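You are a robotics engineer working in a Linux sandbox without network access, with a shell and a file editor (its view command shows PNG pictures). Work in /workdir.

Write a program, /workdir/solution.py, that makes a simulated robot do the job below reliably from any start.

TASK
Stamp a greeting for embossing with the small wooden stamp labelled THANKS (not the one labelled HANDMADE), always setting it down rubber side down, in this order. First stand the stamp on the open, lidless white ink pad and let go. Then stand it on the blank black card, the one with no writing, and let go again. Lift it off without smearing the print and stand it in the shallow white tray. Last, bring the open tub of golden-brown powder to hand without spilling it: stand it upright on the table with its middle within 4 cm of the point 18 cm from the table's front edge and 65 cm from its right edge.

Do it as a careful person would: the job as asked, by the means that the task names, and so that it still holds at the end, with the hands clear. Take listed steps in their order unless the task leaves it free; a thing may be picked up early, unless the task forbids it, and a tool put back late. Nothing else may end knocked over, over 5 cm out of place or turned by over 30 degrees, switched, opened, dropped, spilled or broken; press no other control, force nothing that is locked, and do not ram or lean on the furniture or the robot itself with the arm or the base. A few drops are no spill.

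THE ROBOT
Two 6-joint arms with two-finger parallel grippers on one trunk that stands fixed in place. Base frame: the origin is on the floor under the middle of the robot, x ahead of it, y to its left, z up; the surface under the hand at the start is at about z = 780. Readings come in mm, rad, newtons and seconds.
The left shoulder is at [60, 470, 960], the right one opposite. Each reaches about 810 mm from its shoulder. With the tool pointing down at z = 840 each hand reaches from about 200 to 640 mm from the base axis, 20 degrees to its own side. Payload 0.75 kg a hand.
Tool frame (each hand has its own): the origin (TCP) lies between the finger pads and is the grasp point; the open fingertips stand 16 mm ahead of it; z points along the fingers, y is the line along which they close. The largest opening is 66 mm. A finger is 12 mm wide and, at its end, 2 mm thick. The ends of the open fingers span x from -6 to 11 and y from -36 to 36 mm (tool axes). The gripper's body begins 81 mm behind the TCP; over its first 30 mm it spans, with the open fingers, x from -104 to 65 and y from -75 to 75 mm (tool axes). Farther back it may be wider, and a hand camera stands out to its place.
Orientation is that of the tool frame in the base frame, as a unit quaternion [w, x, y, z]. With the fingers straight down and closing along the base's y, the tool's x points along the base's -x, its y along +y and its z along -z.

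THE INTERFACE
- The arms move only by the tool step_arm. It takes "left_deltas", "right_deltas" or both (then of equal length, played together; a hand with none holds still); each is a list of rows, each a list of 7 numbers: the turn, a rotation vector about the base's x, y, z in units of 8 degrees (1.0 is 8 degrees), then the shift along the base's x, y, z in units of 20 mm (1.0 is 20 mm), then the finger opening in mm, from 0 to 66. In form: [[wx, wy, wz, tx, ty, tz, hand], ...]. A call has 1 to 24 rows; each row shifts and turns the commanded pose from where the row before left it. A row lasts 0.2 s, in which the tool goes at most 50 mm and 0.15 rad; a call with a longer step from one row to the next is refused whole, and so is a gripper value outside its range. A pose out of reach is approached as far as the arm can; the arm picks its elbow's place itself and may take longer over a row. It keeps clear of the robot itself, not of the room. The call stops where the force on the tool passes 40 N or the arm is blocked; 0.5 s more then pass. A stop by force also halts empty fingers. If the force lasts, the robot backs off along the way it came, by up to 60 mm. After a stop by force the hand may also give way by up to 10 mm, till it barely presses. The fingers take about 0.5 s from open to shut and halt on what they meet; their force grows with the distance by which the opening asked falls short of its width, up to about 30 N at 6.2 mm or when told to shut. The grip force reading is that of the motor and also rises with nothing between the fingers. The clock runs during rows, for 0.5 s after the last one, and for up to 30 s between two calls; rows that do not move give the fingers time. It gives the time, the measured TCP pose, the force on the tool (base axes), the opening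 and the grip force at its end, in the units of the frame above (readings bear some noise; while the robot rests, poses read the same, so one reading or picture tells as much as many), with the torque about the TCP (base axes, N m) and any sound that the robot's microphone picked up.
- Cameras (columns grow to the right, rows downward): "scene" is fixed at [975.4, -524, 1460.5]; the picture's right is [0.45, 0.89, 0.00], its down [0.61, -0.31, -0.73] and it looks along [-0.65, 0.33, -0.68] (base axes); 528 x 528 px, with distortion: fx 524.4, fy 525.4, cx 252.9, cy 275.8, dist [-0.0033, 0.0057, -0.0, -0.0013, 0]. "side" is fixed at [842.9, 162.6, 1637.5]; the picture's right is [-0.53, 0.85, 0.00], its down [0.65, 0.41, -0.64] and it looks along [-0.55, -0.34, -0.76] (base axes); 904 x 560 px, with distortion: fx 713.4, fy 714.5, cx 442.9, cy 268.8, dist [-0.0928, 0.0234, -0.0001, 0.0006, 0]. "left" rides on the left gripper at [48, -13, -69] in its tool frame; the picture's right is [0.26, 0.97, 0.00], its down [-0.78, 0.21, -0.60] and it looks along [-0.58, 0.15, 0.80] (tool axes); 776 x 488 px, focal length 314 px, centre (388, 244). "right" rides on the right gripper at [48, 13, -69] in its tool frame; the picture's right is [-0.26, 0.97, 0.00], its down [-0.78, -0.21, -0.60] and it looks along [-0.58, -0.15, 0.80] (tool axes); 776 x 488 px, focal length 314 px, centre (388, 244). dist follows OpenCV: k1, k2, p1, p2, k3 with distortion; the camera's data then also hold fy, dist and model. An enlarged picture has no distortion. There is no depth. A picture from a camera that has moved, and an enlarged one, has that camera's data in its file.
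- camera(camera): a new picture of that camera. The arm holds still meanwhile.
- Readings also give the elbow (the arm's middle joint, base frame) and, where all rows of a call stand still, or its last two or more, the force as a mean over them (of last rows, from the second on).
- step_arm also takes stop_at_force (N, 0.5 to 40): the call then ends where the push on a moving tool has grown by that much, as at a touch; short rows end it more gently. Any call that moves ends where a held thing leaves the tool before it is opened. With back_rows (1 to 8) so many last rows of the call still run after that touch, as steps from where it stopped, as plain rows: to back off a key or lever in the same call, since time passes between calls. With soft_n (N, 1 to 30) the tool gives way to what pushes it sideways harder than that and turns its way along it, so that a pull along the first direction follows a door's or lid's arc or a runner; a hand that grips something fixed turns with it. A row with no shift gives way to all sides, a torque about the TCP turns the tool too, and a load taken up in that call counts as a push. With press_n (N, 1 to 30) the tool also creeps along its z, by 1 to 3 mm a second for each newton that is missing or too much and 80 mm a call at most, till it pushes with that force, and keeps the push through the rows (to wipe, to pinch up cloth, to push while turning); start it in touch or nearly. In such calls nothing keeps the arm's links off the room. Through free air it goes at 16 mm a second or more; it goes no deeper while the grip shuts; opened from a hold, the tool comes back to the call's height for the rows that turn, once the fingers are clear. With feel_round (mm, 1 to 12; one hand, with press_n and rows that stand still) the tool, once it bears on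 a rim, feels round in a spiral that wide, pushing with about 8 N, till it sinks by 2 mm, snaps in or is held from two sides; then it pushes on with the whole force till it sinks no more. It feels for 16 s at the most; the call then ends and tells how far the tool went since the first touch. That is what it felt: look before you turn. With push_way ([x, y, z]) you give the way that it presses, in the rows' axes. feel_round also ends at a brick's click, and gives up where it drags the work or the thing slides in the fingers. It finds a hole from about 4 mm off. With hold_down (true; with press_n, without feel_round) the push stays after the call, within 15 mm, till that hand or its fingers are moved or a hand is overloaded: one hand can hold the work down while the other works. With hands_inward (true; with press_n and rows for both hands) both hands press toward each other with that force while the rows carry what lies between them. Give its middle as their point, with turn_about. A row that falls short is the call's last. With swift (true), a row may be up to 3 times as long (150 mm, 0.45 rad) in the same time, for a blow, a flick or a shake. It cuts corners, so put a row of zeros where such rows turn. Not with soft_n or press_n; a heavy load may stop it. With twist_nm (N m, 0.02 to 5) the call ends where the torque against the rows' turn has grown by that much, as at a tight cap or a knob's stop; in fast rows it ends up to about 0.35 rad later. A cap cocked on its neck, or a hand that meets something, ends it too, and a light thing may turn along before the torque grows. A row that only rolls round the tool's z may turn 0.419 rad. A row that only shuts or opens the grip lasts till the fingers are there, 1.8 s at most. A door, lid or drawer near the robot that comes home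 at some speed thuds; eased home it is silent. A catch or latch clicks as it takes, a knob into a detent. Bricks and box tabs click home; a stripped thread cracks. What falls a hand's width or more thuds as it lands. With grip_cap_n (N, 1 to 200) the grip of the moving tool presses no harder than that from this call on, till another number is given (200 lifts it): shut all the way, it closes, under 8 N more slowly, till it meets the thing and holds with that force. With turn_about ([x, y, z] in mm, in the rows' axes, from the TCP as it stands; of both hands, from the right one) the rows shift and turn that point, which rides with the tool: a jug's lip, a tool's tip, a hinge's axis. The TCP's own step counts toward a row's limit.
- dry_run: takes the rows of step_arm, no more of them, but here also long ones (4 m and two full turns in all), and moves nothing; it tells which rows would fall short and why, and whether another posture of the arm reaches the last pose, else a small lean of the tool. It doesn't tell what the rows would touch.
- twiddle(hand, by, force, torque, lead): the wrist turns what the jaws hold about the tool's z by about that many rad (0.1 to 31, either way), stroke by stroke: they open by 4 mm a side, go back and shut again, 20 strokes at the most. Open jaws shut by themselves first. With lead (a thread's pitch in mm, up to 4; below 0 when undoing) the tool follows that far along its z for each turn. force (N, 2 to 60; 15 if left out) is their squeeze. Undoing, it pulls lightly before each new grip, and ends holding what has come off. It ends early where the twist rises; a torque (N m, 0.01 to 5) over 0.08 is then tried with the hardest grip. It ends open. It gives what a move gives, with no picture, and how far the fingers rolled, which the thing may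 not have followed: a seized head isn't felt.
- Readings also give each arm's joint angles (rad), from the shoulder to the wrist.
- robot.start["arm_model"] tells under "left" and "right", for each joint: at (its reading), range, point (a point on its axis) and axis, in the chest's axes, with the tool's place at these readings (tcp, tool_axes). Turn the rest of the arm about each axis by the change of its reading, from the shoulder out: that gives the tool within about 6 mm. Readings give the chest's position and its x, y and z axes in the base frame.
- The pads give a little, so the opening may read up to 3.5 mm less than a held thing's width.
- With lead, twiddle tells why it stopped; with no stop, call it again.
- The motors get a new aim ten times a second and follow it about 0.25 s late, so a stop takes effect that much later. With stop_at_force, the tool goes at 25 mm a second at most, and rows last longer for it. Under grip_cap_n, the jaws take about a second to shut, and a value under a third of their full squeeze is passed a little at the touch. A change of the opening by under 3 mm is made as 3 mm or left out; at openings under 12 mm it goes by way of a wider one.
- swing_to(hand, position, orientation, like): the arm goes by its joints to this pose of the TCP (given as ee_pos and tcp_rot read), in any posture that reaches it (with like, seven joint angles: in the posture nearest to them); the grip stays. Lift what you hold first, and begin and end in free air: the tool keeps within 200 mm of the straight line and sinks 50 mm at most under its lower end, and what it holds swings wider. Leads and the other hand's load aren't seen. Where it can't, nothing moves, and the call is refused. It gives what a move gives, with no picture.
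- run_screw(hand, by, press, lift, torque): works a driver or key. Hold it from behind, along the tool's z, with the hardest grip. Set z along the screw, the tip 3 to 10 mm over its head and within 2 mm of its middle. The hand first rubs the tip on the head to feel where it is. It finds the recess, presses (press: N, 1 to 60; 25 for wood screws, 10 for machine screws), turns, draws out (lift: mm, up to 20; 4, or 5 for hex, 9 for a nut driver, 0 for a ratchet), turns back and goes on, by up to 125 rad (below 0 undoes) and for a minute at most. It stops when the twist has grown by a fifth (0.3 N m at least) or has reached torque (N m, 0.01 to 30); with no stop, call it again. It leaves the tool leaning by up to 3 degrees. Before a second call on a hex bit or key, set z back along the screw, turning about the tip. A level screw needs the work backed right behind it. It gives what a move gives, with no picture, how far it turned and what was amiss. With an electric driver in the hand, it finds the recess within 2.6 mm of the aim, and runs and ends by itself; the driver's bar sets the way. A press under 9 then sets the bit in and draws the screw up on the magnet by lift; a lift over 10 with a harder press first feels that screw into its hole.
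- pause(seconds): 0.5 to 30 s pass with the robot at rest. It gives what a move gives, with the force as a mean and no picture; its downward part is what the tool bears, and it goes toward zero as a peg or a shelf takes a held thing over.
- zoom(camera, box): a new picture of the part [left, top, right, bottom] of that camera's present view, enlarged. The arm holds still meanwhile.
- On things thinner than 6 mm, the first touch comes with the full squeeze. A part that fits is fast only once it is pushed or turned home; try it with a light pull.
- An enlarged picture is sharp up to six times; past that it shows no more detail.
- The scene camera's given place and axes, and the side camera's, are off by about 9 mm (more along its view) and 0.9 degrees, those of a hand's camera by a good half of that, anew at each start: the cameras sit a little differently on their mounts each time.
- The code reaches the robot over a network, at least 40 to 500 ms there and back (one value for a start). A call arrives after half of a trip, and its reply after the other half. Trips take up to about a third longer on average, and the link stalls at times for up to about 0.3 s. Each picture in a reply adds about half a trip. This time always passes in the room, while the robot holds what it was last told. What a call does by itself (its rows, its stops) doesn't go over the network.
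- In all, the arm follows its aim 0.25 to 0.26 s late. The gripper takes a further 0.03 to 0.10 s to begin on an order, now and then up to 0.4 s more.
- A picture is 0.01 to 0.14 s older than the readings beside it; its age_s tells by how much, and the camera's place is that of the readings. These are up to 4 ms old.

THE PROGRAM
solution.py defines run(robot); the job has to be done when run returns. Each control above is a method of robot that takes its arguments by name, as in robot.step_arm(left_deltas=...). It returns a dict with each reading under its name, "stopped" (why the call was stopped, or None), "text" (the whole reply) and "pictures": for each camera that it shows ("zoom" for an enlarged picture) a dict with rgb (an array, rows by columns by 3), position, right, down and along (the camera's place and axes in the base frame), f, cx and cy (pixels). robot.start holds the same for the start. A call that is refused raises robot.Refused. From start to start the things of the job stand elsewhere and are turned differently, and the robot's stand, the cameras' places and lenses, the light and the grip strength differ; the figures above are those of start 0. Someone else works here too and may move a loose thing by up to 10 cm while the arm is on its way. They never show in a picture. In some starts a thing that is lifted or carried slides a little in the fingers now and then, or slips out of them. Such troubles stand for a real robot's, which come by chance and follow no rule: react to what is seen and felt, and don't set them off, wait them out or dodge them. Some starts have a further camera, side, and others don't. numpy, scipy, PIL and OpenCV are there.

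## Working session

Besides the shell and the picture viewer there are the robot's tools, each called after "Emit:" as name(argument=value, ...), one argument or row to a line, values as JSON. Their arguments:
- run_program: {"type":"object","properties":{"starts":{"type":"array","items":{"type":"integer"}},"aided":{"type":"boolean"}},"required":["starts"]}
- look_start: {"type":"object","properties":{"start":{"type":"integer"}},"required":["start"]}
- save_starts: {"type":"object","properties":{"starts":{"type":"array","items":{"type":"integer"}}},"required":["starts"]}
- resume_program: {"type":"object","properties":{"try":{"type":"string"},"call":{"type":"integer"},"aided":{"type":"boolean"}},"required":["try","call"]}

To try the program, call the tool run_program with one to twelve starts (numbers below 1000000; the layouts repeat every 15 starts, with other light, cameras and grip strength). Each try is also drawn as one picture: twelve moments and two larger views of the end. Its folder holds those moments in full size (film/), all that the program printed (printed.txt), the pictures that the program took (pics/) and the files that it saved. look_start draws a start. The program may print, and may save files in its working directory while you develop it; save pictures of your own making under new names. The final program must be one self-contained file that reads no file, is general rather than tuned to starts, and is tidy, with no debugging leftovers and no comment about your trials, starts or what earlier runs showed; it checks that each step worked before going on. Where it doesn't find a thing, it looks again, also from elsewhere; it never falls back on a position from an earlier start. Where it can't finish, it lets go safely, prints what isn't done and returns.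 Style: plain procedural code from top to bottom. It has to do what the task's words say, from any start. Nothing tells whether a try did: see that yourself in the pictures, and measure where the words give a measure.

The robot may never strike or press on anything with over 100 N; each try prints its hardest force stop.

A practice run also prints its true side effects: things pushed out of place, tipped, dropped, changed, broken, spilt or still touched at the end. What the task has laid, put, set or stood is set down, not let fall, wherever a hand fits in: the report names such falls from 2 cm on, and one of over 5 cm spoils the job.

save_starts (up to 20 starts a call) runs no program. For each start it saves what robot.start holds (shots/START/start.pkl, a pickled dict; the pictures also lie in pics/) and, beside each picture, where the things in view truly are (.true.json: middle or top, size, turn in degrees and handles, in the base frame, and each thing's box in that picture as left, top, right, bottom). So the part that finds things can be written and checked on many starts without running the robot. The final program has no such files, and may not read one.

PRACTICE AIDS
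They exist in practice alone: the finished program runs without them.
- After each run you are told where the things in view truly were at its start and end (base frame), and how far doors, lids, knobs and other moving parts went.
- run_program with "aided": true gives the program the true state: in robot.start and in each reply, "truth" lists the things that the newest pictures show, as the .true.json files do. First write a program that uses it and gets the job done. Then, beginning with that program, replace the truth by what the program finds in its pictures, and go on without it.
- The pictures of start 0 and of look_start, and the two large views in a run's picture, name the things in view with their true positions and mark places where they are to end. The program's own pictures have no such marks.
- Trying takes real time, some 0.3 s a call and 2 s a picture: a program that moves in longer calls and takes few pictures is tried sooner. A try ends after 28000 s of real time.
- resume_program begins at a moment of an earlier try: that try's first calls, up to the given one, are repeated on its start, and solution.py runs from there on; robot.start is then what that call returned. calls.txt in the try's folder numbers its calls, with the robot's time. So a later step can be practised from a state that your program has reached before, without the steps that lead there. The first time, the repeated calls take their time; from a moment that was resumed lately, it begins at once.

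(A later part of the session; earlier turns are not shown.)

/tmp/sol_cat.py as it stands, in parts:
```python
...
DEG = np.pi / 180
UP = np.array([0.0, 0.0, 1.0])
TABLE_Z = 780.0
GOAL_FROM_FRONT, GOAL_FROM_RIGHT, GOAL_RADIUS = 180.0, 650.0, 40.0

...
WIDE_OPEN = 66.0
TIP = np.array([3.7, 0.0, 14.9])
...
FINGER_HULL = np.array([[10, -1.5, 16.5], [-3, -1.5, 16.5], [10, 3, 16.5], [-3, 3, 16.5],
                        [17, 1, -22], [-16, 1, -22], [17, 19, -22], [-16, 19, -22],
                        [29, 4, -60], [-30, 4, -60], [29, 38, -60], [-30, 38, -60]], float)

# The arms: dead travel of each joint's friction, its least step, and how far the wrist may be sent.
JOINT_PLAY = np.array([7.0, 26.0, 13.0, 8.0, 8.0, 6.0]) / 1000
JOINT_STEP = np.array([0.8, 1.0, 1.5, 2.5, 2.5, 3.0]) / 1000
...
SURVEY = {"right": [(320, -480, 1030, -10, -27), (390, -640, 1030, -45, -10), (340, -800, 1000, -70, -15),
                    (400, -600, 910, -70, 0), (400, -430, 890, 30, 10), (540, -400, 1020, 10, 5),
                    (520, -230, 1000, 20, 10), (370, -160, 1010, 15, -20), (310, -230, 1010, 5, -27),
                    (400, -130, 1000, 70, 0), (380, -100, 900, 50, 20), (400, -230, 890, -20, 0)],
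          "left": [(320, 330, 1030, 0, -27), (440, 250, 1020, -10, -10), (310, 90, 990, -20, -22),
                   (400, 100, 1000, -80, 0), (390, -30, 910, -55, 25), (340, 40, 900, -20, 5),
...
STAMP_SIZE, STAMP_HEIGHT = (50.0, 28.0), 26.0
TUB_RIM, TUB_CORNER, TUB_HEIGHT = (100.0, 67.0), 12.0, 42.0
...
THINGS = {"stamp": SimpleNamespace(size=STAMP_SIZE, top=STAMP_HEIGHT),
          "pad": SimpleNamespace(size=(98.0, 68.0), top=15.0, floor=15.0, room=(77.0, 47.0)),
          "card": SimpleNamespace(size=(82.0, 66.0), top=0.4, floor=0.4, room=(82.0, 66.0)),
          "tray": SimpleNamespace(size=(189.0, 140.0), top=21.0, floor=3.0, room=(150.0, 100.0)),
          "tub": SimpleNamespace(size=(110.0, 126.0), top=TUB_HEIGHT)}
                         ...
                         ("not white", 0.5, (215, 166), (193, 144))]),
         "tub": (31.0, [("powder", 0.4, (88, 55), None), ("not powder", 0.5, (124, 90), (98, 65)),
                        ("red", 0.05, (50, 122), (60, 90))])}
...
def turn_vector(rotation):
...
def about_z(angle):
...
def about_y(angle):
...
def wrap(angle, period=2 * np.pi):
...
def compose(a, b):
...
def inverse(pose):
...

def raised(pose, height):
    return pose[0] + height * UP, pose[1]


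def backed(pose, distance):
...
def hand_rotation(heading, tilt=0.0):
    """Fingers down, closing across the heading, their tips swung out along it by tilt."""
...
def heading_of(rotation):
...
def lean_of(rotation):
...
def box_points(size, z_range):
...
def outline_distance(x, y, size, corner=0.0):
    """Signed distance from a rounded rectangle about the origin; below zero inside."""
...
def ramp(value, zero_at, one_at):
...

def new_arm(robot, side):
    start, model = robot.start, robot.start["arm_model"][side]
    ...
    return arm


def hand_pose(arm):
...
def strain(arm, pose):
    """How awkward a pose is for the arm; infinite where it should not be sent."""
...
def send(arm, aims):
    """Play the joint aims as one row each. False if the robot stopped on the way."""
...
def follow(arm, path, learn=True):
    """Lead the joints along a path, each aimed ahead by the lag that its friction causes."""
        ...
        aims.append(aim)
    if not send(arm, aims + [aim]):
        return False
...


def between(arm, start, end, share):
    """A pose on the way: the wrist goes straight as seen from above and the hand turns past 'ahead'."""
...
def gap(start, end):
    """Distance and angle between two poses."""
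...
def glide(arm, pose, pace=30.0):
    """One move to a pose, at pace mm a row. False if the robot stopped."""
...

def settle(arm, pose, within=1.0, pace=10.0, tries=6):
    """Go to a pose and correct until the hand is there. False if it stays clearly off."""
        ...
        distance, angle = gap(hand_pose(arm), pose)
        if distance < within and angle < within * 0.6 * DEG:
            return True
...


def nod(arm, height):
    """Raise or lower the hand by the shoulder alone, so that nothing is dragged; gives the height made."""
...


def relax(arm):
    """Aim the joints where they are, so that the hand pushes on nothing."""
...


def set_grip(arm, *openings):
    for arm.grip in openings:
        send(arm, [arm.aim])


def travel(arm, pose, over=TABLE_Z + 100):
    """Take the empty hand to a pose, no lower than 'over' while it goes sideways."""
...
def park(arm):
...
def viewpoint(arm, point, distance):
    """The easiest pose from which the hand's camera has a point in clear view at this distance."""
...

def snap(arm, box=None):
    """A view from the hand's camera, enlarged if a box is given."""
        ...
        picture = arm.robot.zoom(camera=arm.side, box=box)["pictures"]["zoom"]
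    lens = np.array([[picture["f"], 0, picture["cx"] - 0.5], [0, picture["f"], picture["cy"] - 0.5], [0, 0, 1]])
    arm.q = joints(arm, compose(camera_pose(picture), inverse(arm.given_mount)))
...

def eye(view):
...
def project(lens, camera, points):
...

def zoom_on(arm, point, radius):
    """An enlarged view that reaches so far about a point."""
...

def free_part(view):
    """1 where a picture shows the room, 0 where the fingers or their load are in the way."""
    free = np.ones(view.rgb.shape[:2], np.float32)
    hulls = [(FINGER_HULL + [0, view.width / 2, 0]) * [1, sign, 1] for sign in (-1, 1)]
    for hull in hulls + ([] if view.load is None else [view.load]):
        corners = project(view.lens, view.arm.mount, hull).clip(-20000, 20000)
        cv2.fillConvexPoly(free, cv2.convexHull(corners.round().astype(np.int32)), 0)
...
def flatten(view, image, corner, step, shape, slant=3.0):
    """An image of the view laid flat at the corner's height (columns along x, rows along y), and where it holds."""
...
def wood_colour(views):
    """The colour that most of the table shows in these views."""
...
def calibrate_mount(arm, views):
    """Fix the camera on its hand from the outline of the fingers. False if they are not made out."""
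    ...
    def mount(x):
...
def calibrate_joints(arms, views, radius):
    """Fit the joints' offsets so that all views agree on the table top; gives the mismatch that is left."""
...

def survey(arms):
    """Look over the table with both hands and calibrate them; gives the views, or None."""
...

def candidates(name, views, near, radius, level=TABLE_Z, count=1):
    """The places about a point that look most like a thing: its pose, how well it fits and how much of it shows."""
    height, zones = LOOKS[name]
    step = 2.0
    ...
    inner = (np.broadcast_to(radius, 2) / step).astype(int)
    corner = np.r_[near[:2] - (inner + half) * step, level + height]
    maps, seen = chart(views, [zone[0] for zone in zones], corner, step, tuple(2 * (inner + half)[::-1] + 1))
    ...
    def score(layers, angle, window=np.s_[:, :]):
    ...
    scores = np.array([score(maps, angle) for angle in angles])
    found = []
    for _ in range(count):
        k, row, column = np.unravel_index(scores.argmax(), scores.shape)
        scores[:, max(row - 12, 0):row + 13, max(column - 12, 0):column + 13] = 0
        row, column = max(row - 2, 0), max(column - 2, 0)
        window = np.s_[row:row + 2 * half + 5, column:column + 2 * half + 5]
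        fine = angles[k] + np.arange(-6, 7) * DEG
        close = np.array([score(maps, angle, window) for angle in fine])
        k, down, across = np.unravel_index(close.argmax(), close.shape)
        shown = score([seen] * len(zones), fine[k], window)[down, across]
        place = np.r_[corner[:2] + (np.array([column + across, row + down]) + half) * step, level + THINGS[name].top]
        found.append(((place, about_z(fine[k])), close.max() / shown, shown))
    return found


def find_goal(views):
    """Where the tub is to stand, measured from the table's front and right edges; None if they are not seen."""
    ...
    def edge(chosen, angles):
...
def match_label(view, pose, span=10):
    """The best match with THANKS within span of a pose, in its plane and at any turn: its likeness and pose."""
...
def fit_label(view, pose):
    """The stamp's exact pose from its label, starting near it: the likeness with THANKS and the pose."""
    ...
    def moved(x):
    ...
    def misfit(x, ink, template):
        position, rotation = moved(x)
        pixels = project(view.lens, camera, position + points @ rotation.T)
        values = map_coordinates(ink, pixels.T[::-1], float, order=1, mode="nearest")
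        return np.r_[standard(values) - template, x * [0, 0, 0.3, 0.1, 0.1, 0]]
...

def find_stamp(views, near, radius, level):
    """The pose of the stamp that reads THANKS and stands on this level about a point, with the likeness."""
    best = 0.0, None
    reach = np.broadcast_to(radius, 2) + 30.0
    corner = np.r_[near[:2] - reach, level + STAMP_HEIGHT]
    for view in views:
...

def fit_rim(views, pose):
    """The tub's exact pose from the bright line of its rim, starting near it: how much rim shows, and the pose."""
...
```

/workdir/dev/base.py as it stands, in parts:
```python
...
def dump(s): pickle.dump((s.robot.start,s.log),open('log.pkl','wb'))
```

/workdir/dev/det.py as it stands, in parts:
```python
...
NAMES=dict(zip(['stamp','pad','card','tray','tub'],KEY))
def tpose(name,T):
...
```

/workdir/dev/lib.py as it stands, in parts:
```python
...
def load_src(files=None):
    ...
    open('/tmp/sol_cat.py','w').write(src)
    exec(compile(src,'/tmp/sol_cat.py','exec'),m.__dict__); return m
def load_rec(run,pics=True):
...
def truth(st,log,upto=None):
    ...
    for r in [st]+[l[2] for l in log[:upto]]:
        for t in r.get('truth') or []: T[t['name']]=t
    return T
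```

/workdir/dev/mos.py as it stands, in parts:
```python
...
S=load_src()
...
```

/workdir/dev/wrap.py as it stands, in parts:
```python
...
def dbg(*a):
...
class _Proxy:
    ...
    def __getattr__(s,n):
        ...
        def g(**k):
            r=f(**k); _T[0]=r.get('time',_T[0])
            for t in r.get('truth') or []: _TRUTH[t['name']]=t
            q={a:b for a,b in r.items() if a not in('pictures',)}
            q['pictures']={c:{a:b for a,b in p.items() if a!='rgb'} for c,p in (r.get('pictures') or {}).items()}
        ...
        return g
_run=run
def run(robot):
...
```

View /workdir/pics/v.png

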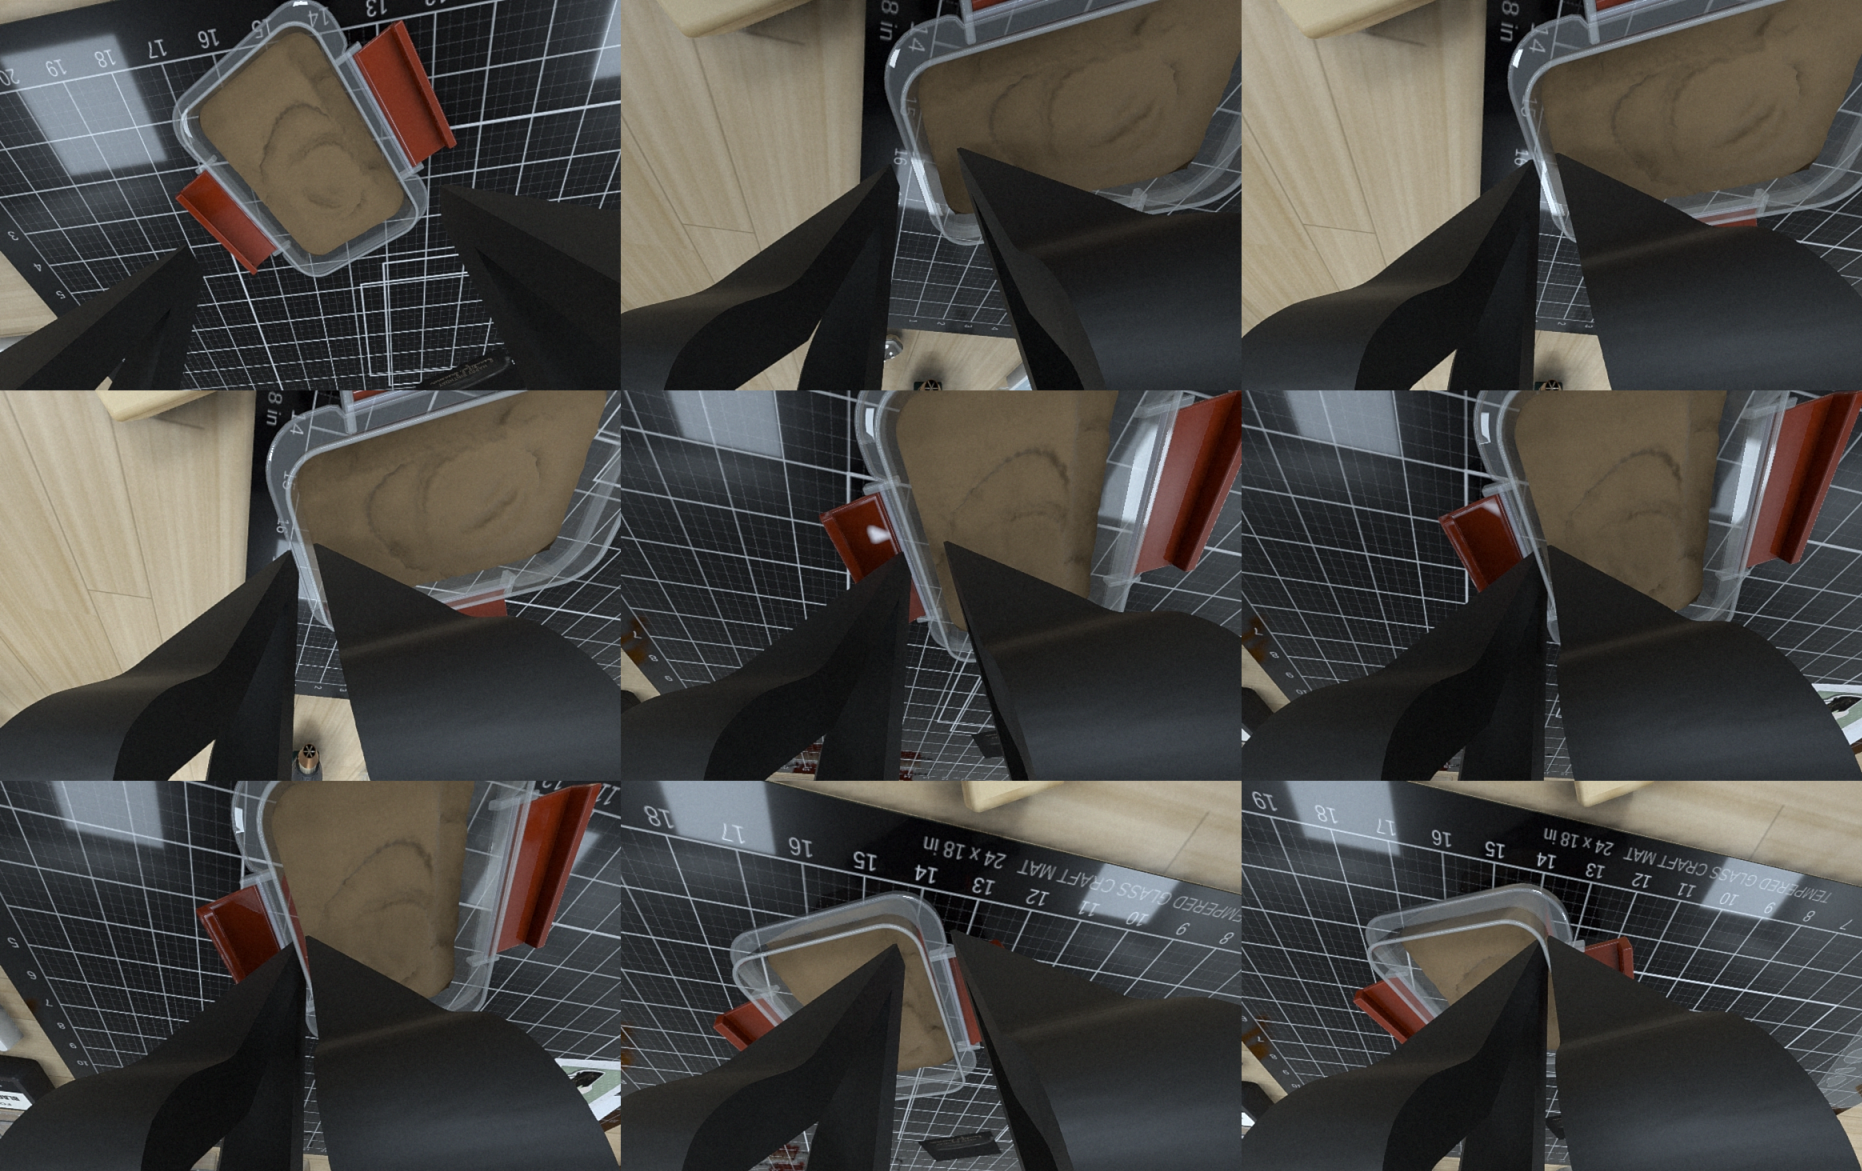

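```bash
cd /workdir && python3 - <<'EOF'
s=open('src/c_cam.py').read()
a=s.index('def snap('); b=s.index('    lens = np.array')
s=s[:a]+'''def snap(arm):
    """A view from the hand's camera."""
    picture = arm.robot.camera(camera=arm.side)["pictures"][arm.side]
'''+s[b:]
a=s.index('def zoom_on('); b=s.index('def free_part(')
s=s[:a]+s[b:]
s=s.replace('''    hulls = [(FINGER_HULL + [0, view.width / 2, 0]) * [1, sign, 1] for sign in (-1, 1)]
    for hull in hulls + ([] if view.load is None else [view.load]):
''','''    hulls = finger_hulls(view.width)
    if view.load is not None:
        hulls.append(placed(view.load, box_points(np.add(STAMP_SIZE, 4), (-STAMP_HEIGHT - 1, 1))))
    for hull in hulls:
''').replace("where the fingers or their load are in the way","where the fingers or the stamp are in the way")
a=s.index('def survey(')
s=s[:a]+'''def use(arms, arm):
    """Get the other hand out of this one's way."""
    for other in arms:
        if other is not arm:
            park(other)


def survey(arms, round_number):
    """Views of the whole table from both hands; each round looks from slightly different places."""
    views = []
    for arm in arms:
        use(arms, arm)
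        set_grip(arm, WIDE_OPEN)
        for x, y, z, heading, tilt in SURVEY[arm.side]:
            place = np.array([x, y, z]) + round_number * np.array([-15, -np.sign(y) * 15, -10])
            pose = place, hand_rotation((heading + 12 * round_number) * DEG, tilt * DEG)
            if strain(arm, pose) < np.inf and travel(arm, pose):
                views.append(snap(arm))
    return views


def calibrate(arms, views):
    """Calibrate cameras and joints on the views of a survey. False if they do not come to agree."""
    for arm in arms:
        own = [view for view in views if view.arm is arm]
        if len(own) < 4 or not calibrate_mount(arm, own):
            return False
        arm.wood = wood_colour(own)
    calibrate_joints(arms, views, 70)
    return calibrate_joints(arms, views, 15) < 1.5
'''
open('src/c_cam.py','w').write(s)

s=open('src/b_geom.py').read()
s=s.replace('''def raised(pose''','''def placed(pose, points):
    return pose[0] + points @ pose[1].T


def raised(pose''')
s=s.replace('''def new_arm(''','''def finger_hulls(opening):
    return [(FINGER_HULL + [0, opening / 2, 0]) * [1, sign, 1] for sign in (-1, 1)]


def new_arm(''')
s=s.replace("def settle(arm, pose, within=1.0, pace=10.0, tries=6):","def settle(arm, pose, within=2.0, pace=10.0, tries=5):")
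s=s.replace("angle < within * 0.6 * DEG","angle < within * DEG")
s=s.replace("    if not send(arm, aims + [aim]):","    if not send(arm, aims + [aim] * 2):")
a=s.index('def nod('); b=s.index('def relax(')
s=s[:a]+'''def nod(arm, z):
    """Send the hand to a height by the shoulder alone, so that it keeps its line. False if the robot stopped."""
    start = hand_pose(arm)[0]
    angle = (start[2] - z) / np.hypot(*(start - arm.shoulder)[:2])
    count = int(abs(start[2] - z) / 3) + 1
    return follow(arm, [arm.q + [0, angle * (k + 1) / count, 0, 0, 0, 0] for k in range(count)], learn=False)


'''+s[b:]
s=s.replace('''    for arm.grip in openings:
        send(arm, [arm.aim])
''','''    for opening in openings:
        arm.grip = opening
        send(arm, [arm.aim])
''')
open('src/b_geom.py','w').write(s)

s=open('src/d_see.py').read()
a=s.index('def candidates('); b=s.index('    height, zones')
s=s[:a]+'''def best_place(name, views, near, radius):
    """The place about a point that looks most like a thing: its pose, how well it fits and how much of it shows."""
'''+s[b:]
s=s.replace("corner = np.r_[near[:2] - (inner + half) * step, level + height]","corner = np.r_[near[:2] - (inner + half) * step, TABLE_Z + height]")
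a=s.index('    found = []\n    for _ in range(count)'); b=s.index('def find_goal(')
s=s[:a]+'''    k, row, column = np.unravel_index(scores.argmax(), scores.shape)
    row, column = max(row - 2, 0), max(column - 2, 0)
    window = np.s_[row:row + 2 * half + 5, column:column + 2 * half + 5]
    angles = angles[k] + np.arange(-6, 7) * DEG
    scores = np.array([score(maps, angle, window) for angle in angles])
    k, down, across = np.unravel_index(scores.argmax(), scores.shape)
    shown = score([seen] * len(zones), angles[k], window)[down, across]
    place = corner[:2] + (np.array([column + across, row + down]) + half) * step
    return (np.r_[place, TABLE_Z + THINGS[name].top], about_z(angles[k])), scores.max() / shown, shown


'''+s[b:]
s=s.replace('''def find_stamp(views, near, radius, level):
    """The pose of the stamp that reads THANKS and stands on this level about a point, with the likeness."""''','''def find_stamp(views, near, radius):
    """The upright stamp about a point whose label is most like THANKS: the likeness and its pose."""''')
s=s.replace("corner = np.r_[near[:2] - reach, level + STAMP_HEIGHT]","corner = np.r_[near[:2] - reach, near[2]]")
s=s.replace('''        position, rotation = moved(x)
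        pixels = project(view.lens, camera, position + points @ rotation.T)
''','''        pixels = project(view.lens, camera, placed(moved(x), points))
''')
a=s.index('def fit_rim(')
s=s[:a]+'''def fit_rim(view, pose):
    """The tub's exact pose from the bright line of its rim, starting near it; None if the rim is not made out."""
    step, half, span = 0.5, 124, 32
    y, x = np.mgrid[-half:half + 1, -half:half + 1] * step
    lines = {}
    for angle in heading_of(pose[1]) + np.arange(-8, 8.1, 1) * DEG:
        u, v = x * np.cos(angle) + y * np.sin(angle), y * np.cos(angle) - x * np.sin(angle)
        line = ramp(np.abs(outline_distance(u, v, TUB_RIM, TUB_CORNER)), 1.0, 0.2).astype(np.float32)
        lines[angle] = line / line.sum()
    scale = view.lens[0, 0] / np.linalg.norm(pose[0] - eye(view)[0])
    light = np.log(cv2.GaussianBlur(view.rgb[..., 2].astype(np.float32), (0, 0), 0.35 * scale) + 25)
    best = 0.12, None
    for z in TABLE_Z + TUB_HEIGHT + np.arange(-4, 13):
        flat, seen = flatten(view, light, np.r_[pose[0][:2] - (half + span) * step, z], step, (2 * (half + span) + 1,) * 2)
        ridges = np.minimum(cv2.morphologyEx(flat, cv2.MORPH_TOPHAT, np.ones((7, 7))) / 0.15, 1)
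        ridges = cv2.GaussianBlur((ridges - 0.4) * seen, (0, 0), 0.8)
        for angle, line in lines.items():
            _, share, _, shift = cv2.minMaxLoc(cv2.matchTemplate(ridges, line, cv2.TM_CCORR))
            if share > best[0]:
                best = share, (np.r_[pose[0][:2] + (np.array(shift) - span) * step, z], about_z(angle))
    dbg('rim', best[0], best[1] and best[1][0])  #D
    return best[1]


def levelled(pose):
    return pose[0], about_z(np.arctan2(pose[1][1, 0], pose[1][0, 0]))


def read_stamp(view, pose):
    """The stamp's exact pose if the view shows it close to this one, else None."""
    likeness, pose = fit_label(view, match_label(view, pose)[1])
    dbg('label', likeness, pose[0], heading_of(pose[1]) / DEG, lean_of(pose[1]) / DEG)  #D
    return pose if likeness > 0.9 else None


def find(name, views, near, radius):
    """A thing's pose if the views show it plainly about a point, else None."""
    if name == "stamp":
        likeness, pose = find_stamp(views, near, radius)
        dbg('find', name, likeness, pose and pose[0])  #D
        return levelled(pose) if likeness > 0.92 else None
    pose, fit, shown = best_place(name, views, near, radius)
    dbg('find', name, fit, shown, pose[0], heading_of(pose[1]) / DEG)  #D
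    return pose if fit > 0.68 and shown > 0.55 else None
'''
open('src/d_see.py','w').write(s)

s=open('src/a_head.py').read()
s=s.replace('''
# The arms: dead''','''# Outer corners of the hand's camera and body.
HAND_CORNERS = np.array([[70, -35, -54], [70, 35, -54], [60, -35, -92], [60, 35, -92], [70, 0, -54],
                         [-104, -40, -81], [-104, 40, -81], [-104, 0, -81], [0, -75, -81], [0, 75, -81]], float)

# The arms: dead''')
s=s.replace('room=(150.0, 100.0)','room=(135.0, 88.0)').replace('"tub": (31.0,','"tub": (30.0,')
open('src/a_head.py','w').write(s)
EOF
cat > src/e_act.py <<'EOF'


# ---------------------------------------------------------------- looking and planning

def seek(room, name, arms, beside=None):
    """Look for a thing about its last place, from ever further viewpoints. False if it is not found."""
    near, views = room.places[name][0], []
    for shift in ((0, 0), (-70, 0), (70, 0), (0, -110), (0, 110), (-90, -110), (-90, 110), (100, -110), (100, 110)):
        options = [(*viewpoint(arm, near + [*shift, 0], 220), arm) for arm in arms]
        cost, pose, arm = min(options, key=lambda option: option[0] + gap(hand_pose(option[2]), (near, np.eye(3)))[0] / 300)
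        if cost == np.inf:
            continue
        use(room.arms, arm)
        if not travel(arm, pose):
            continue
        if arm.load is None and arm.grip != WIDE_OPEN:
            set_grip(arm, WIDE_OPEN)
        views.append(snap(arm))
        if beside is not None:
            views[-1].load = compose(inverse(hand_pose(arm)), beside)
        found = find(name, views[-1:], near, 160) or (len(views) > 1 and find(name, views, near, 160))
        if found:
            room.places[name] = found
            if name == "tub":
                room.places[name] = fit_rim(views[-1], found) or found
            return True
    if any(arm.load is not None for arm in arms):
        return False
    found = find(name, survey(room.arms, 1), np.r_[WORK_MIDDLE, near[2]], WORK_SPAN)
    room.places[name] = found or room.places[name]
    return found is not None


def clearance(room, points, names):
    """The least distance of these points from the named things."""
    least = np.inf
    for name in names:
        x, y, z = placed(inverse(room.places[name]), points).T
        least = min(least, np.maximum(outline_distance(x, y, THINGS[name].size, 10), z).min())
    return least


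def effort(room, arm, pose, opening, others, lift=35):
    """The cost of working with the hand at a pose: the arm's strain and the nearness of other things."""
    cost = max(strain(arm, pose), strain(arm, raised(pose, lift)))
    if cost == np.inf:
        return cost
    free = clearance(room, placed(pose, np.vstack([*finger_hulls(opening), HAND_CORNERS])), others)
    return cost + 4 * ramp(free, 12, 2) if free > 1 else np.inf


def stamp_grasps():
    """Ways to hold the stamp by its sides: a penalty, the hand's pose in the stamp's axes, and the opening."""
    grasps = []
    for quarter, (penalty, opening) in enumerate(((0.0, 50.0), (1.5, WIDE_OPEN)) * 2):
        for tilt in (0, 8, 16, 22, 28, 33):
            rotation = hand_rotation(quarter * 90 * DEG, tilt * DEG)
            grasps.append((penalty + (tilt / 25) ** 2, (-15 * UP - rotation @ TIP, rotation), opening))
    return grasps


def stamp_spots(room, name):
    """Poses in which the stamp stands well inside a thing, each with a penalty for its nearness to the edge."""
    thing, spots = THINGS[name], []
    corners = box_points(STAMP_SIZE, [0])
    shifts = [(x, y) for x in (0, -30, 30) for y in (0, -12, 12)] if name == "tray" else [(0, 0)]
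    for x, y in shifts:
        for angle in np.arange(0, 360, 30 if name == "tray" else 10) * DEG:
            spot = np.array([x, y, thing.floor - thing.top + STAMP_HEIGHT]), about_z(angle)
            margin = -outline_distance(*placed(spot, corners).T[:2], thing.room).max()
            if margin > 3:
                spots.append((3 * ramp(margin, 16, 3) ** 2 + np.hypot(x, y) / 100, compose(room.places[name], spot)))
    return spots


def others_than(*names):
    return [name for name in ("pad", "tray", "tub") if name not in names]


def best_spot(room, arm, grasp, opening, name, spots, heading=None):
    """The easiest of these spots for a stamp that is held so: the cost and the spot."""
    best = np.inf, None
    for penalty, spot in spots:
        pose = compose(spot, grasp)
        penalty += 0 if heading is None else 0.3 * abs(heading_of(pose[1]) - heading)
        if penalty < best[0]:
            best = min(best, (penalty + effort(room, arm, pose, opening, others_than(name)), spot), key=lambda o: o[0])
    return best


def spots_with_onward_cost(room, name):
    """The spots on a thing; those on the card also bear the cost of going on from there to the tray."""
    spots = stamp_spots(room, name)
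    if name != "card":
        return spots
    in_tray = stamp_spots(room, "tray")
    onward = [(penalty + best_spot(room, arm, grasp, opening, "tray", in_tray)[0], arm, grasp, opening)
              for arm in room.arms for penalty, grasp, opening in stamp_grasps()]
    onward = [way for way in onward if way[0] < np.inf]
    return [(penalty + min([20] + [cost + effort(room, arm, compose(spot, grasp), opening, others_than())
                                   for cost, arm, grasp, opening in onward]), spot) for penalty, spot in spots]


def support_of(room, pose):
    """The thing that a stamp at this pose stands on with all four corners, or None."""
    for name in ("pad", "tray", "card"):
        x, y, _ = placed(compose(inverse(room.places[name]), pose), box_points(STAMP_SIZE, [0])).T
        level = TABLE_Z + THINGS[name].floor + STAMP_HEIGHT
        if outline_distance(x, y, THINGS[name].room).max() < (12 if name == "tray" else 2) and abs(pose[0][2] - level) < 7:
            return name
    return None


def plan_stamp(room, name, spots):
    """The arm, grasp and opening with which the stamp gets most easily to one of these spots, or None."""
    stamp, best = room.places["stamp"], (np.inf, None)
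    for arm in room.arms:
        for penalty, grasp, opening in stamp_grasps():
            pose = compose(stamp, grasp)
            cost = penalty + effort(room, arm, pose, opening, others_than(support_of(room, stamp)))
            if cost < best[0]:
                cost += best_spot(room, arm, grasp, opening, name, spots, heading_of(pose[1]))[0]
                best = min(best, (cost, (arm, grasp, opening)), key=lambda option: option[0])
    dbg('plan', name, best[0], best[1] and (best[1][0].side, heading_of(compose(stamp, best[1][1])[1]) / DEG, 180 - lean_of(best[1][1][1]) / DEG, best[1][2]))  #D
    return best[1]


# ---------------------------------------------------------------- handling

def carry(arm, pose, least_width, pace):
    """Take the load to a pose in short stages. False if the robot stopped or the fingers lost it."""
    start = hand_pose(arm)
    distance, angle = gap(start, pose)
    stages = int(max(distance, angle * 150) / 90) + 1
    return all(glide(arm, between(arm, start, pose, (k + 1) / stages), pace) and arm.width > least_width
               for k in range(stages))


def touch_down(arm, pose):
    """Lower the load toward a pose until it bears. False if it bears well above that or not at all."""
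    outward = (pose[0] - arm.shoulder) * [1, 1, 0]
    slant = outward * (arm.shoulder[2] - pose[0][2]) / (outward @ outward)
    if not settle(arm, (pose[0] + 7 * (UP + slant), pose[1]), pace=8):
        return False
    z = pose[0][2] - 1
    for _ in range(5):
        z = min(z, hand_pose(arm)[0][2]) - 4
        nod(arm, z)
        dbg('touch', hand_pose(arm)[0] - pose[0], 'short', hand_pose(arm)[0][2] - z)  #D
        if hand_pose(arm)[0][2] - z > 4.5:
            relax(arm)
            return hand_pose(arm)[0][2] - pose[0][2] < 5
    return False


def let_go(arm, opening, retreat=50):
    """Open the fingers gently, and draw them back along their length."""
    set_grip(arm, min(arm.width + 6, opening), opening)
    arm.load = None
    arm.robot.pause(seconds=1.0)
    glide(arm, backed(hand_pose(arm), retreat), 10)


def grasp_stamp(room, arm, grasp, opening):
    """Close the fingers about the stamp, centred by its label so that they do not shift it."""
    use(room.arms, arm)
    start = backed(compose(room.places["stamp"], grasp), 60)
    if not travel(arm, start):
        return False
    set_grip(arm, opening)
    for step in range(14):
        stamp = read_stamp(snap(arm), room.places["stamp"])
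        if stamp is None:
            return False
        room.places["stamp"] = levelled(stamp)
        here, wanted = hand_pose(arm), compose(room.places["stamp"], grasp)
        (along, across, ahead), rotation = compose(inverse(here), wanted)
        twist = abs(wrap(heading_of(wanted[1]) - heading_of(here[1])))
        dbg('centre', np.array([along, across, ahead]), twist / DEG)  #D
        slack = 1 + max(step - 7, 0) / 3
        if ahead > 32 or (ahead > 12 and max(abs(across), abs(along)) > 4):
            arrived = settle(arm, backed(wanted, 22), 3)
        elif max(abs(along), abs(ahead)) > 2.5 * slack or np.linalg.norm(turn_vector(rotation)) > 2 * DEG * slack:
            arrived = glide(arm, wanted, 8)
        elif abs(across) > 0.6 * slack or twist > 0.8 * DEG * slack:
            arrived = glide(arm, (here[0] + across * here[1][:, 1], about_z(heading_of(wanted[1]) - heading_of(here[1])) @ here[1]))
        else:
            break
        if not arrived:
            return False
    else:
        return False
    width = STAMP_SIZE[0] if opening == WIDE_OPEN else STAMP_SIZE[1]
    relax(arm)
    set_grip(arm, width + 4, width, 0)
    dbg('closed', arm.width)  #D
    if abs(arm.width - width) > 5:
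        return False
    arm.load = compose(inverse(hand_pose(arm)), room.places["stamp"])
    return True


def check_load(arm):
    """See how the stamp sits in the fingers; gives the view, or None if it is gone."""
    view = snap(arm)
    stamp = read_stamp(view, compose(hand_pose(arm), arm.load))
    if stamp is None or arm.width < 20:
        return None
    dbg('slid', compose(inverse(arm.load), compose(inverse(hand_pose(arm)), stamp))[0], turn_vector(arm.load[1].T @ hand_pose(arm)[1].T @ stamp[1]) / DEG, arm.width)  #D
    arm.load = view.load = compose(inverse(hand_pose(arm)), stamp)
    return view


def carry_stamp(room, arm, stamp):
    """Bring the held stamp to a pose, going over whatever lies between. False if that failed."""
    start = compose(hand_pose(arm), arm.load)
    way = np.linspace(start[0], stamp[0], 30) * [1, 1, 0]
    over = max([max(stamp[0][2], TABLE_Z + STAMP_HEIGHT + 20)]
               + [room.places[name][0][2] + STAMP_HEIGHT + 15 for name in others_than() if clearance(room, way, [name]) < 45])
    stops = [raised(start, over - start[0][2]), raised(stamp, over - stamp[0][2]), stamp]
    for stop in stops:
        pose = compose(stop, inverse(arm.load))
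        if gap(hand_pose(arm), pose)[0] > 5 and not carry(arm, pose, 20, 18):
            return False
    return True


def deliver_stamp(room, arm, opening, name, spots):
    """Lift the grasped stamp straight off, carry it over a thing and lower it till it bears there."""
    if not nod(arm, hand_pose(arm)[0][2] + 10):
        return False
    for _ in range(4):
        if check_load(arm) is None:
            return False
        spot = best_spot(room, arm, inverse(arm.load), opening, name, spots, heading_of(hand_pose(arm)[1]))[1]
        if spot is None:
            return False
        behind = 35 * about_z(heading_of(compose(spot, inverse(arm.load))[1]))[:, 0]
        views = []
        for place in (spot[0] - behind, spot[0]):
            views.append(carry_stamp(room, arm, (place + 28 * UP, spot[1])) and check_load(arm))
            if not views[-1]:
                return False
        _, fit, shown = best_place(name, views, room.places[name][0], 4)
        dbg('still', name, fit, shown)  #D
        if fit > 0.7 and shown > 0.15:
            return touch_down(arm, compose(spot, inverse(arm.load))) and check_load(arm) is not None
        if not seek(room, name, [arm]):
            return False
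        spots = spots_with_onward_cost(room, name)
    return False


def stand_stamp_on(room, name):
    """Stand the stamp on a thing and let go. True once it is seen standing there."""
    for _ in range(6):
        spots = spots_with_onward_cost(room, name)
        plan = plan_stamp(room, name, spots)
        if plan is None:
            return False
        arm, grasp, opening = plan
        origin = room.places["stamp"]
        if grasp_stamp(room, arm, grasp, opening):
            dbg_truth('grasped')  #D
            delivered = deliver_stamp(room, arm, opening, name, spots)
            dbg_truth('delivered %s' % delivered)  #D
            if not delivered and arm.width > 20 and carry_stamp(room, arm, raised(origin, 20)):
                touch_down(arm, compose(origin, inverse(arm.load)))
            room.places["stamp"] = levelled(compose(hand_pose(arm), arm.load))
        let_go(arm, opening)
        stamp = read_stamp(snap(arm), room.places["stamp"])
        dbg_truth('released')  #D
        if stamp is not None and lean_of(stamp[1]) < 10 * DEG:
            room.places["stamp"] = levelled(stamp)
        elif not seek(room, "stamp", room.arms):
            return False
        if seek(room, name, room.arms, room.places["stamp"]) and support_of(room, room.places["stamp"]) == name:
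            return True
    return False


def wall_grasp(end, shift, flip, tilt, lean):
    """The hand's pose in the tub's axes for a pinch on one of its short walls, the tips leaning inward."""
    rotation = about_y(end * lean) @ hand_rotation(flip * 90 * DEG, tilt)
    return np.array([end * (TUB_RIM[0] / 2 + 2), shift, -10.0]) - rotation @ TIP, rotation


def tub_outline(pose):
    """Points round the tub's body and clips at the height of its foot."""
    x, y = np.array([[55, 0], [52, 36], [55, 18], [28, 45], [28, 64], [0, 64]]).T
    return placed(pose, np.array([[a * u, b * v, -TUB_HEIGHT] for u, v in zip(x, y) for a in (-1, 1) for b in (-1, 1)]))


def plan_tub(room):
    """The easiest pinch and place for the tub: the arm, the grasp, the grasp that holds it level, and the place."""
    tub, places, best = room.places["tub"], [], (np.inf, None)
    for dx, dy in [(0, 0)] + [(r * np.cos(a), r * np.sin(a)) for r in (12, 24) for a in np.arange(0, 360, 45) * DEG]:
        for angle in np.arange(-180, 180, 15) * DEG:
            place = room.goal + [dx, dy, TUB_HEIGHT], about_z(angle) @ tub[1]
            free = clearance(room, tub_outline(place), ["pad", "tray", "card"])
            if free > 3:
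                places.append((np.hypot(dx, dy) / 8 + 0.5 * abs(angle) + 4 * ramp(free, 18, 3), place))
    places.sort(key=lambda option: option[0])
    ways = [(end, shift, flip, tilt * DEG, lean * DEG) for end in (-1, 1) for flip in (-1, 1) for shift in (0, -12, 12)
            for tilt in (0, 10, 20, 28, 35) for lean in (5, 12, 18, 24)]
    for arm in room.arms:
        for way in ways:
            grasp, level = wall_grasp(*way), wall_grasp(*way[:4], 5 * DEG)
            cost = abs(way[1]) / 15 + (way[3] / (25 * DEG)) ** 2 + (way[4] / (14 * DEG)) ** 2
            cost += effort(room, arm, compose(tub, grasp), 28, ["pad", "tray"], 25)
            for penalty, place in places:
                if cost + penalty >= best[0]:
                    break
                total = cost + penalty + effort(room, arm, compose(place, level), 28, ["pad", "tray"], 25)
                if total < best[0]:
                    best, chosen = (total, (arm, grasp, level, place)), way
    dbg('plan tub', best[0], best[1] and (best[1][0].side, chosen, best[1][3][0] - room.goal, heading_of(best[1][3][1]) / DEG))  #D
    return best[1]


def pinch_tub(room, arm, grasp):
    """Close the fingers on the tub's wall, aimed by its rim."""
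    use(room.arms, arm)
    if not travel(arm, backed(compose(room.places["tub"], grasp), 60)):
        return False
    set_grip(arm, 28)
    for distance in (22, 0):
        tub = fit_rim(snap(arm), room.places["tub"])
        if tub is None:
            return False
        room.places["tub"] = tub
        if not settle(arm, backed(compose(tub, grasp), distance), 2 + distance / 20):
            return False
    set_grip(arm, 13, 7, 0)
    dbg('pinched', arm.width)  #D
    return 1.2 < arm.width < 13


def deliver_tub(room, arm, grasp, level, place):
    """Lift the pinched tub a little, carry it level to its place and lower it till it bears."""
    tub = room.places["tub"]
    way = np.concatenate([tub_outline((spot, tub[1])) for spot in np.linspace(tub[0], place[0], 12)])
    over = max([tub[0][2] + 18] + [room.places[name][0][2] + TUB_HEIGHT + 16 for name in ("pad", "tray")
                                   if clearance(room, way, [name]) < 25])
    stops = [compose(raised(tub, over - tub[0][2]), grasp), compose(raised(place, over - place[0][2]), level)]
    for stop in stops:
        if not carry(arm, stop, 1.0, 10):
            return False
        dbg_truth('tub stop', arm)  #D
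    return touch_down(arm, compose(place, level))


def tub_at_goal(room):
    return np.linalg.norm((room.places["tub"][0] - room.goal)[:2]) < GOAL_RADIUS - 10


def fetch_tub(room):
    """Stand the tub at the goal. True once it is seen standing there."""
    for _ in range(7):
        if not seek(room, "tub", room.arms):
            return False
        if tub_at_goal(room):
            return True
        plan = plan_tub(room)
        if plan is None:
            return False
        arm, grasp, level, place = plan
        if pinch_tub(room, arm, grasp):
            dbg_truth('pinched', arm)  #D
            delivered = deliver_tub(room, arm, grasp, level, place)
            dbg_truth('tub delivered %s' % delivered, arm)  #D
            room.places["tub"] = levelled(compose(hand_pose(arm), inverse(level)))
        let_go(arm, 28)
    return False


def take_stock(arms):
    """Survey the table: the room with the places of the five things and of the goal, or None."""
    for round_number in range(3):
        views = survey(arms, round_number)
        if not calibrate(arms, views):
            continue
        dbg_cal(arms)  #D
        places = {name: find(name, views, np.r_[WORK_MIDDLE, TABLE_Z + THINGS[name].top], WORK_SPAN) for name in THINGS}
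        goal = find_goal(views)
        dbg('goal', goal)  #D
        if goal is not None and all(places.values()):
            return SimpleNamespace(arms=arms, places=places, goal=goal)
    return None


def do_job(arms):
    """Take the steps in their order; gives what is left undone, or None."""
    room = take_stock(arms)
    if room is None:
        return "nothing is done: the things or the table's edges were not found"
    for name in ("pad", "card", "tray"):
        if not stand_stamp_on(room, name):
            return "the stamp did not get onto the %s, and the later steps are left out" % name
    if not fetch_tub(room):
        return "the tub of powder is not at its place"
    return None


def run(robot):
    arms = [new_arm(robot, "right"), new_arm(robot, "left")]
    undone = do_job(arms)
    for arm in arms:
        park(arm)
    print("Done." if undone is None else "Not done: %s." % undone)
EOF
python3 - <<'EOF'
s=open('/workdir/src/a_head.py').read()
s=s.replace('''GOAL_FROM_FRONT,''','''WORK_MIDDLE, WORK_SPAN = (500.0, -100.0), (340.0, 560.0)
GOAL_FROM_FRONT,''',1)
open('/workdir/src/a_head.py','w').write(s)
s=open('/workdir/dev/wrap.py').read()
s=s.replace('_run=run','''def dbg_truth(tag,arm=None):
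    if not _TRUTH: return dbg('#',tag)
    if arm is not None: snap(arm)
    out=[]
    for n in (('champagne powder tub','left clip','right clip') if arm else ('thanks wood stamp',)):
        t=_TRUTH.get(n,{}); out+=[t.get(k) for k in (('now',) if 'clip' in n else ('centre','yaw','tilt'))]
    dbg('#',tag,'TRUE',*out)
def dbg_cal(arms):
    for x in arms: dbg(x.side,x.offsets[:6]/DEG,x.offsets[6:],x.mount[0]-x.given_mount[0])
    _pk.dump([(x.offsets,x.mount,x.wood) for x in arms],open('cal.pkl','wb'))
_run=run''')
s=s.replace('''            for t in r.get('truth') or []: _TRUTH[t['name']]=t
            q=''','''            for t in r.get('truth') or []:
                o=_TRUTH.get(t['name'],{})
                if 'centre' in o and np.linalg.norm(np.subtract(o['centre'],t['centre']))>8 and t['name'] not in('thanks wood stamp','left clip','right clip'): dbg('MOVED',t['name'],o['centre'],o.get('yaw'),t['centre'],t.get('yaw'))
                _TRUTH[t['name']]=t
            q=''')
open('/workdir/dev/wrap.py','w').write(s)
s=open('/workdir/dev/lib.py').read()
s=s.replace("    exec(compile(src,'/tmp/sol_cat.py','exec'),m.__dict__); return m","    exec(compile(src,'/tmp/sol_cat.py','exec'),m.__dict__); m.dbg=m.dbg_truth=m.dbg_cal=lambda *a:None; return m")
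open('/workdir/dev/lib.py','w').write(s)
EOF
cat > dev/plan.py <<'EOF'
# planning check on the true layouts
import sys,time,json; sys.path.insert(0,'/workdir/dev')
from det import *
def layout(s):
    d=pickle.load(open(f'/workdir/shots/{s}/start.pkl','rb')); T={}
    for f in glob.glob(f'/workdir/shots/{s}/pics/*.true.json'):
        j=json.load(open(f))
        for t in (j if isinstance(j,list) else j.get('things',j.get('truth'))): T[t['name']]=t
    rb=types.SimpleNamespace(start=d); arms=[S.new_arm(rb,'right'),S.new_arm(rb,'left')]
    pl={}
    for n in NAMES:
        if NAMES[n] not in T: return None
        c,y=tpose(n,T); pl[n]=(c,S.about_z(y))
    return types.SimpleNamespace(arms=arms,places=pl,goal=np.array(T['table front strip']['top'])+[50,-150,0])
def sim(room):
    for name in('pad','card','tray'):
        t=time.time(); spots=S.spots_with_onward_cost(room,name); p=S.plan_stamp(room,name,spots)
        if p is None: return name
        arm,g,o=p; room.places['stamp']=S.best_spot(room,arm,g,o,name,spots,S.heading_of(S.compose(room.places['stamp'],g)[1]))[1]
    return None if S.plan_tub(room) else 'tub'
if __name__=='__main__':
    S.dbg=lambda *a:print('   ',*[np.round(x,1) if isinstance(x,float) else x for x in a]) 
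    np.set_printoptions(legacy='1.25',precision=1)
    for s in range(15):
        room=layout(s) or layout(s+15); print(s,{k:v[0][:2] for k,v in room.places.items()},room.goal); t=time.time(); print('  ->',sim(room),round(time.time()-t,1))
EOF
python3 dev/plan.py 2>&1 | sed -E 's/([0-9]\.[0-9])[0-9]+/\1/g; s/array//g'
```

```text
0 {'stamp': ([ 398., -374.]), 'pad': ([ 306., -257.]), 'card': ([ 400., -120.]), 'tray': ([332.,  49.]), 'tub': ([ 648., -350.])} [ 425. -400.  780.]
    plan pad 1.2 ('right', -87.0, 0.0, 50.0)
    plan card 0.6 ('right', -60.9, 0.0, 50.0)
    plan tray 1.0 ('right', -77.2, 16.0, 50.0)
    plan tub 0.1 ('right', (-1, 0, -1, 0.0, 0.0), ([ 0.,  0., 42.]), 18.0)
  -> None 0.5
1 {'stamp': ([ 438., -215.]), 'pad': ([ 312., -153.]), 'card': ([350., -20.]), 'tray': ([332., 186.]), 'tub': ([ 547., -239.])} [ 375. -300.  780.]
    plan pad 1.6 ('right', 26.9, 0.0, 50.0)
    plan card 0.6 ('right', -86.0, 0.0, 50.0)
    plan tray 0.3 ('left', -77.2, 8.0, 50.0)
    plan tub 0.1 ('right', (1, 0, 1, 0.0, 0.0), ([ 0.,  0., 42.]), -153.9)
  -> None 0.6
2 {'stamp': ([ 408., -272.]), 'pad': ([ 285., -282.]), 'card': ([ 400., -120.]), 'tray': ([329., 140.]), 'tub': ([ 660., -341.])} [ 425. -400.  780.]
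    plan pad 1.7 ('right', 83.9, 0.0, 50.0)
    plan card 2.7 ('right', -85.0, 0.0, 50.0)
    plan tray 2.7 ('right', -67.2, 33.0, 50.0)
    plan tub 1.2 ('right', (1, 0, -1, 0.3, 0.0), ([ 0.,  0., 42.]), 171.0)
  -> None 0.7
3 {'stamp': ([ 433., -294.]), 'pad': ([ 371., -175.]), 'card': ([450., -70.]), 'tray': ([386., 133.]), 'tub': ([ 685., -322.])} [ 475. -350.  780.]
    plan pad 1.5 ('right', -20.0, 0.0, 50.0)
    plan card 3.2 ('right', 84.9, 8.0, 50.0)
    plan tray 2.8 ('right', 82.7, 33.0, 50.0)
    plan tub 1.2 ('right', (1, 0, 1, 0.3, 0.0), ([ 0.,  0., 42.]), -136.9)
  -> None 0.6
4 {'stamp': ([ 489., -222.]), 'pad': ([ 340., -116.]), 'card': ([450., -70.]), 'tray': ([465., 160.]), 'tub': ([ 689., -335.])} [ 475. -350.  780.]
    plan pad 1.2 ('right', -13.0, 0.0, 50.0)
    plan card 3.9 ('right', 66.0, 0.0, 50.0)
    plan tray 2.3 ('left', -67.2, 33.0, 50.0)
    plan tub 1.1 ('right', (1, 0, 1, 0.3, 0.0), ([ 0.,  0., 42.]), -149.0)
  -> None 0.6
5 {'stamp': ([ 494., -236.]), 'pad': ([ 289., -323.]), 'card': ([ 400., -120.]), 'tray': ([314.,  30.]), 'tub': ([ 667., -381.])} [ 425. -400.  780.]
    plan pad 0.8 ('right', -14.9, 0.0, 50.0)
    plan card 0.6 ('right', -1.0, 0.0, 50.0)
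    plan tray 0.6 ('right', -77.2, 8.0, 50.0)
    plan tub 0.6 ('right', (1, 0, -1, 0.1, 0.0), ([ 0.,  0., 42.]), 161.0)
  -> None 0.4
6 {'stamp': ([ 418., -335.]), 'pad': ([ 273., -234.]), 'card': ([350., -70.]), 'tray': ([373., 109.]), 'tub': ([ 630., -327.])} [ 375. -350.  780.]
    plan pad 0.8 ('right', -12.0, 0.0, 50.0)
    plan card 1.3 ('right', 0.9, 0.0, 50.0)
    plan tray 1.2 ('left', -77.2, 22.0, 50.0)
    plan tub 0.7 ('right', (-1, 0, -1, 0.1, 0.0), ([ 0.,  0., 42.]), 28.0)
  -> None 0.6
7 {'stamp': ([ 487., -324.]), 'pad': ([ 294., -235.]), 'card': ([ 400., -120.]), 'tray': ([451.,  66.]), 'tub': ([ 623., -339.])} [ 425. -400.  780.]
    plan pad 0.9 ('right', -13.0, 0.0, 50.0)
    plan card 2.5 ('right', 24.0, 0.0, 50.0)
    plan tray 2.6 ('right', -77.2, 28.0, 50.0)
    plan tub 0.1 ('right', (1, 0, 1, 0.0, 0.0), ([ 0.,  0., 42.]), -158.9)
  -> None 0.9
8 {'stamp': ([ 373., -288.]), 'pad': ([ 288., -182.]), 'card': ([350., -70.]), 'tray': ([379., 168.]), 'tub': ([ 659., -328.])} [ 375. -350.  780.]
    plan pad 0.9 ('right', -44.0, 0.0, 50.0)
    plan card 1.2 ('right', -13.0, 0.0, 50.0)
    plan tray 1.3 ('left', -77.2, 22.0, 50.0)
    plan tub 0.9 ('right', (-1, 0, 1, 0.0, 0.0), ([ 0.,  0., 42.]), -18.0)
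  -> None 0.9
9 {'stamp': ([ 521., -160.]), 'pad': ([ 335., -194.]), 'card': ([450., -70.]), 'tray': ([467., 119.]), 'tub': ([ 749., -272.])} [ 475. -350.  780.]
    plan pad 0.9 ('right', 36.9, 8.0, 50.0)
    plan card 3.8 ('right', 36.0, 0.0, 50.0)
    plan tray 2.6 ('left', -67.2, 33.0, 50.0)
    plan tub 4.7 ('right', (1, 0, -1, 0.6, 0.3), ([ 0.,  0., 42.]), 165.0)
  -> None 0.6
10 {'stamp': ([282., -68.]), 'pad': ([ 405., -165.]), 'card': ([350., -20.]), 'tray': ([344., 191.]), 'tub': ([ 697., -225.])} [ 375. -300.  780.]
    plan pad 1.2 ('right', 11.0, 0.0, 50.0)
    plan card 0.2 ('right', -80.0, 0.0, 50.0)
    plan tray 0.2 ('left', -77.2, 8.0, 50.0)
    plan tub 2.6 ('right', (-1, 0, 1, 0.6, 0.0), ([ 0.,  0., 42.]), -96.0)
  -> None 0.8
11 {'stamp': ([ 351., -218.]), 'pad': ([ 244., -131.]), 'card': ([350., -70.]), 'tray': ([294., 197.]), 'tub': ([ 698., -266.])} [ 375. -350.  780.]
    plan pad 1.2 ('right', -68.0, 0.0, 50.0)
    plan card 1.3 ('right', 10.0, 0.0, 50.0)
    plan tray 1.3 ('left', -77.2, 22.0, 50.0)
    plan tub 2.5 ('right', (-1, 0, -1, 0.0, 0.3), ([ 0.,  0., 42.]), 19.9)
  -> None 1.1
12 {'stamp': ([ 396., -235.]), 'pad': ([282., -78.]), 'card': ([400., -20.]), 'tray': ([413., 159.]), 'tub': ([ 600., -200.])} [ 425. -300.  780.]
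    plan pad 1.2 ('right', -78.0, 0.0, 50.0)
    plan card 2.1 ('right', 7.9, 0.0, 50.0)
    plan tray 0.5 ('left', -77.2, 16.0, 50.0)
    plan tub 0.5 ('right', (-1, 0, -1, 0.1, 0.0), ([ 0.,  0., 42.]), 74.0)
  -> None 1.0
13 {'stamp': ([ 458., -269.]), 'pad': ([ 323., -223.]), 'card': ([ 400., -120.]), 'tray': ([334., 138.]), 'tub': ([ 645., -367.])} [ 425. -400.  780.]
    plan pad 1.1 ('right', -23.0, 0.0, 50.0)
    plan card 2.7 ('right', 38.0, 0.0, 50.0)
    plan tray 2.8 ('right', -77.2, 28.0, 50.0)
    plan tub 0.1 ('right', (1, 0, -1, 0.0, 0.0), ([ 0.,  0., 42.]), 170.0)
  -> None 1.0
14 {'stamp': ([ 541., -333.]), 'pad': ([ 418., -238.]), 'card': ([ 450., -120.]), 'tray': ([420., 117.]), 'tub': ([ 657., -280.])} [ 475. -400.  780.]
    plan pad 0.8 ('right', 25.0, 0.0, 50.0)
    plan card 3.5 ('right', 11.9, 0.0, 50.0)
    plan tray 3.1 ('right', 82.7, 33.0, 50.0)
    plan tub 1.0 ('right', (1, 0, -1, 0.3, 0.0), ([ 0.,  0., 42.]), 167.0)
  -> None 1.0
```

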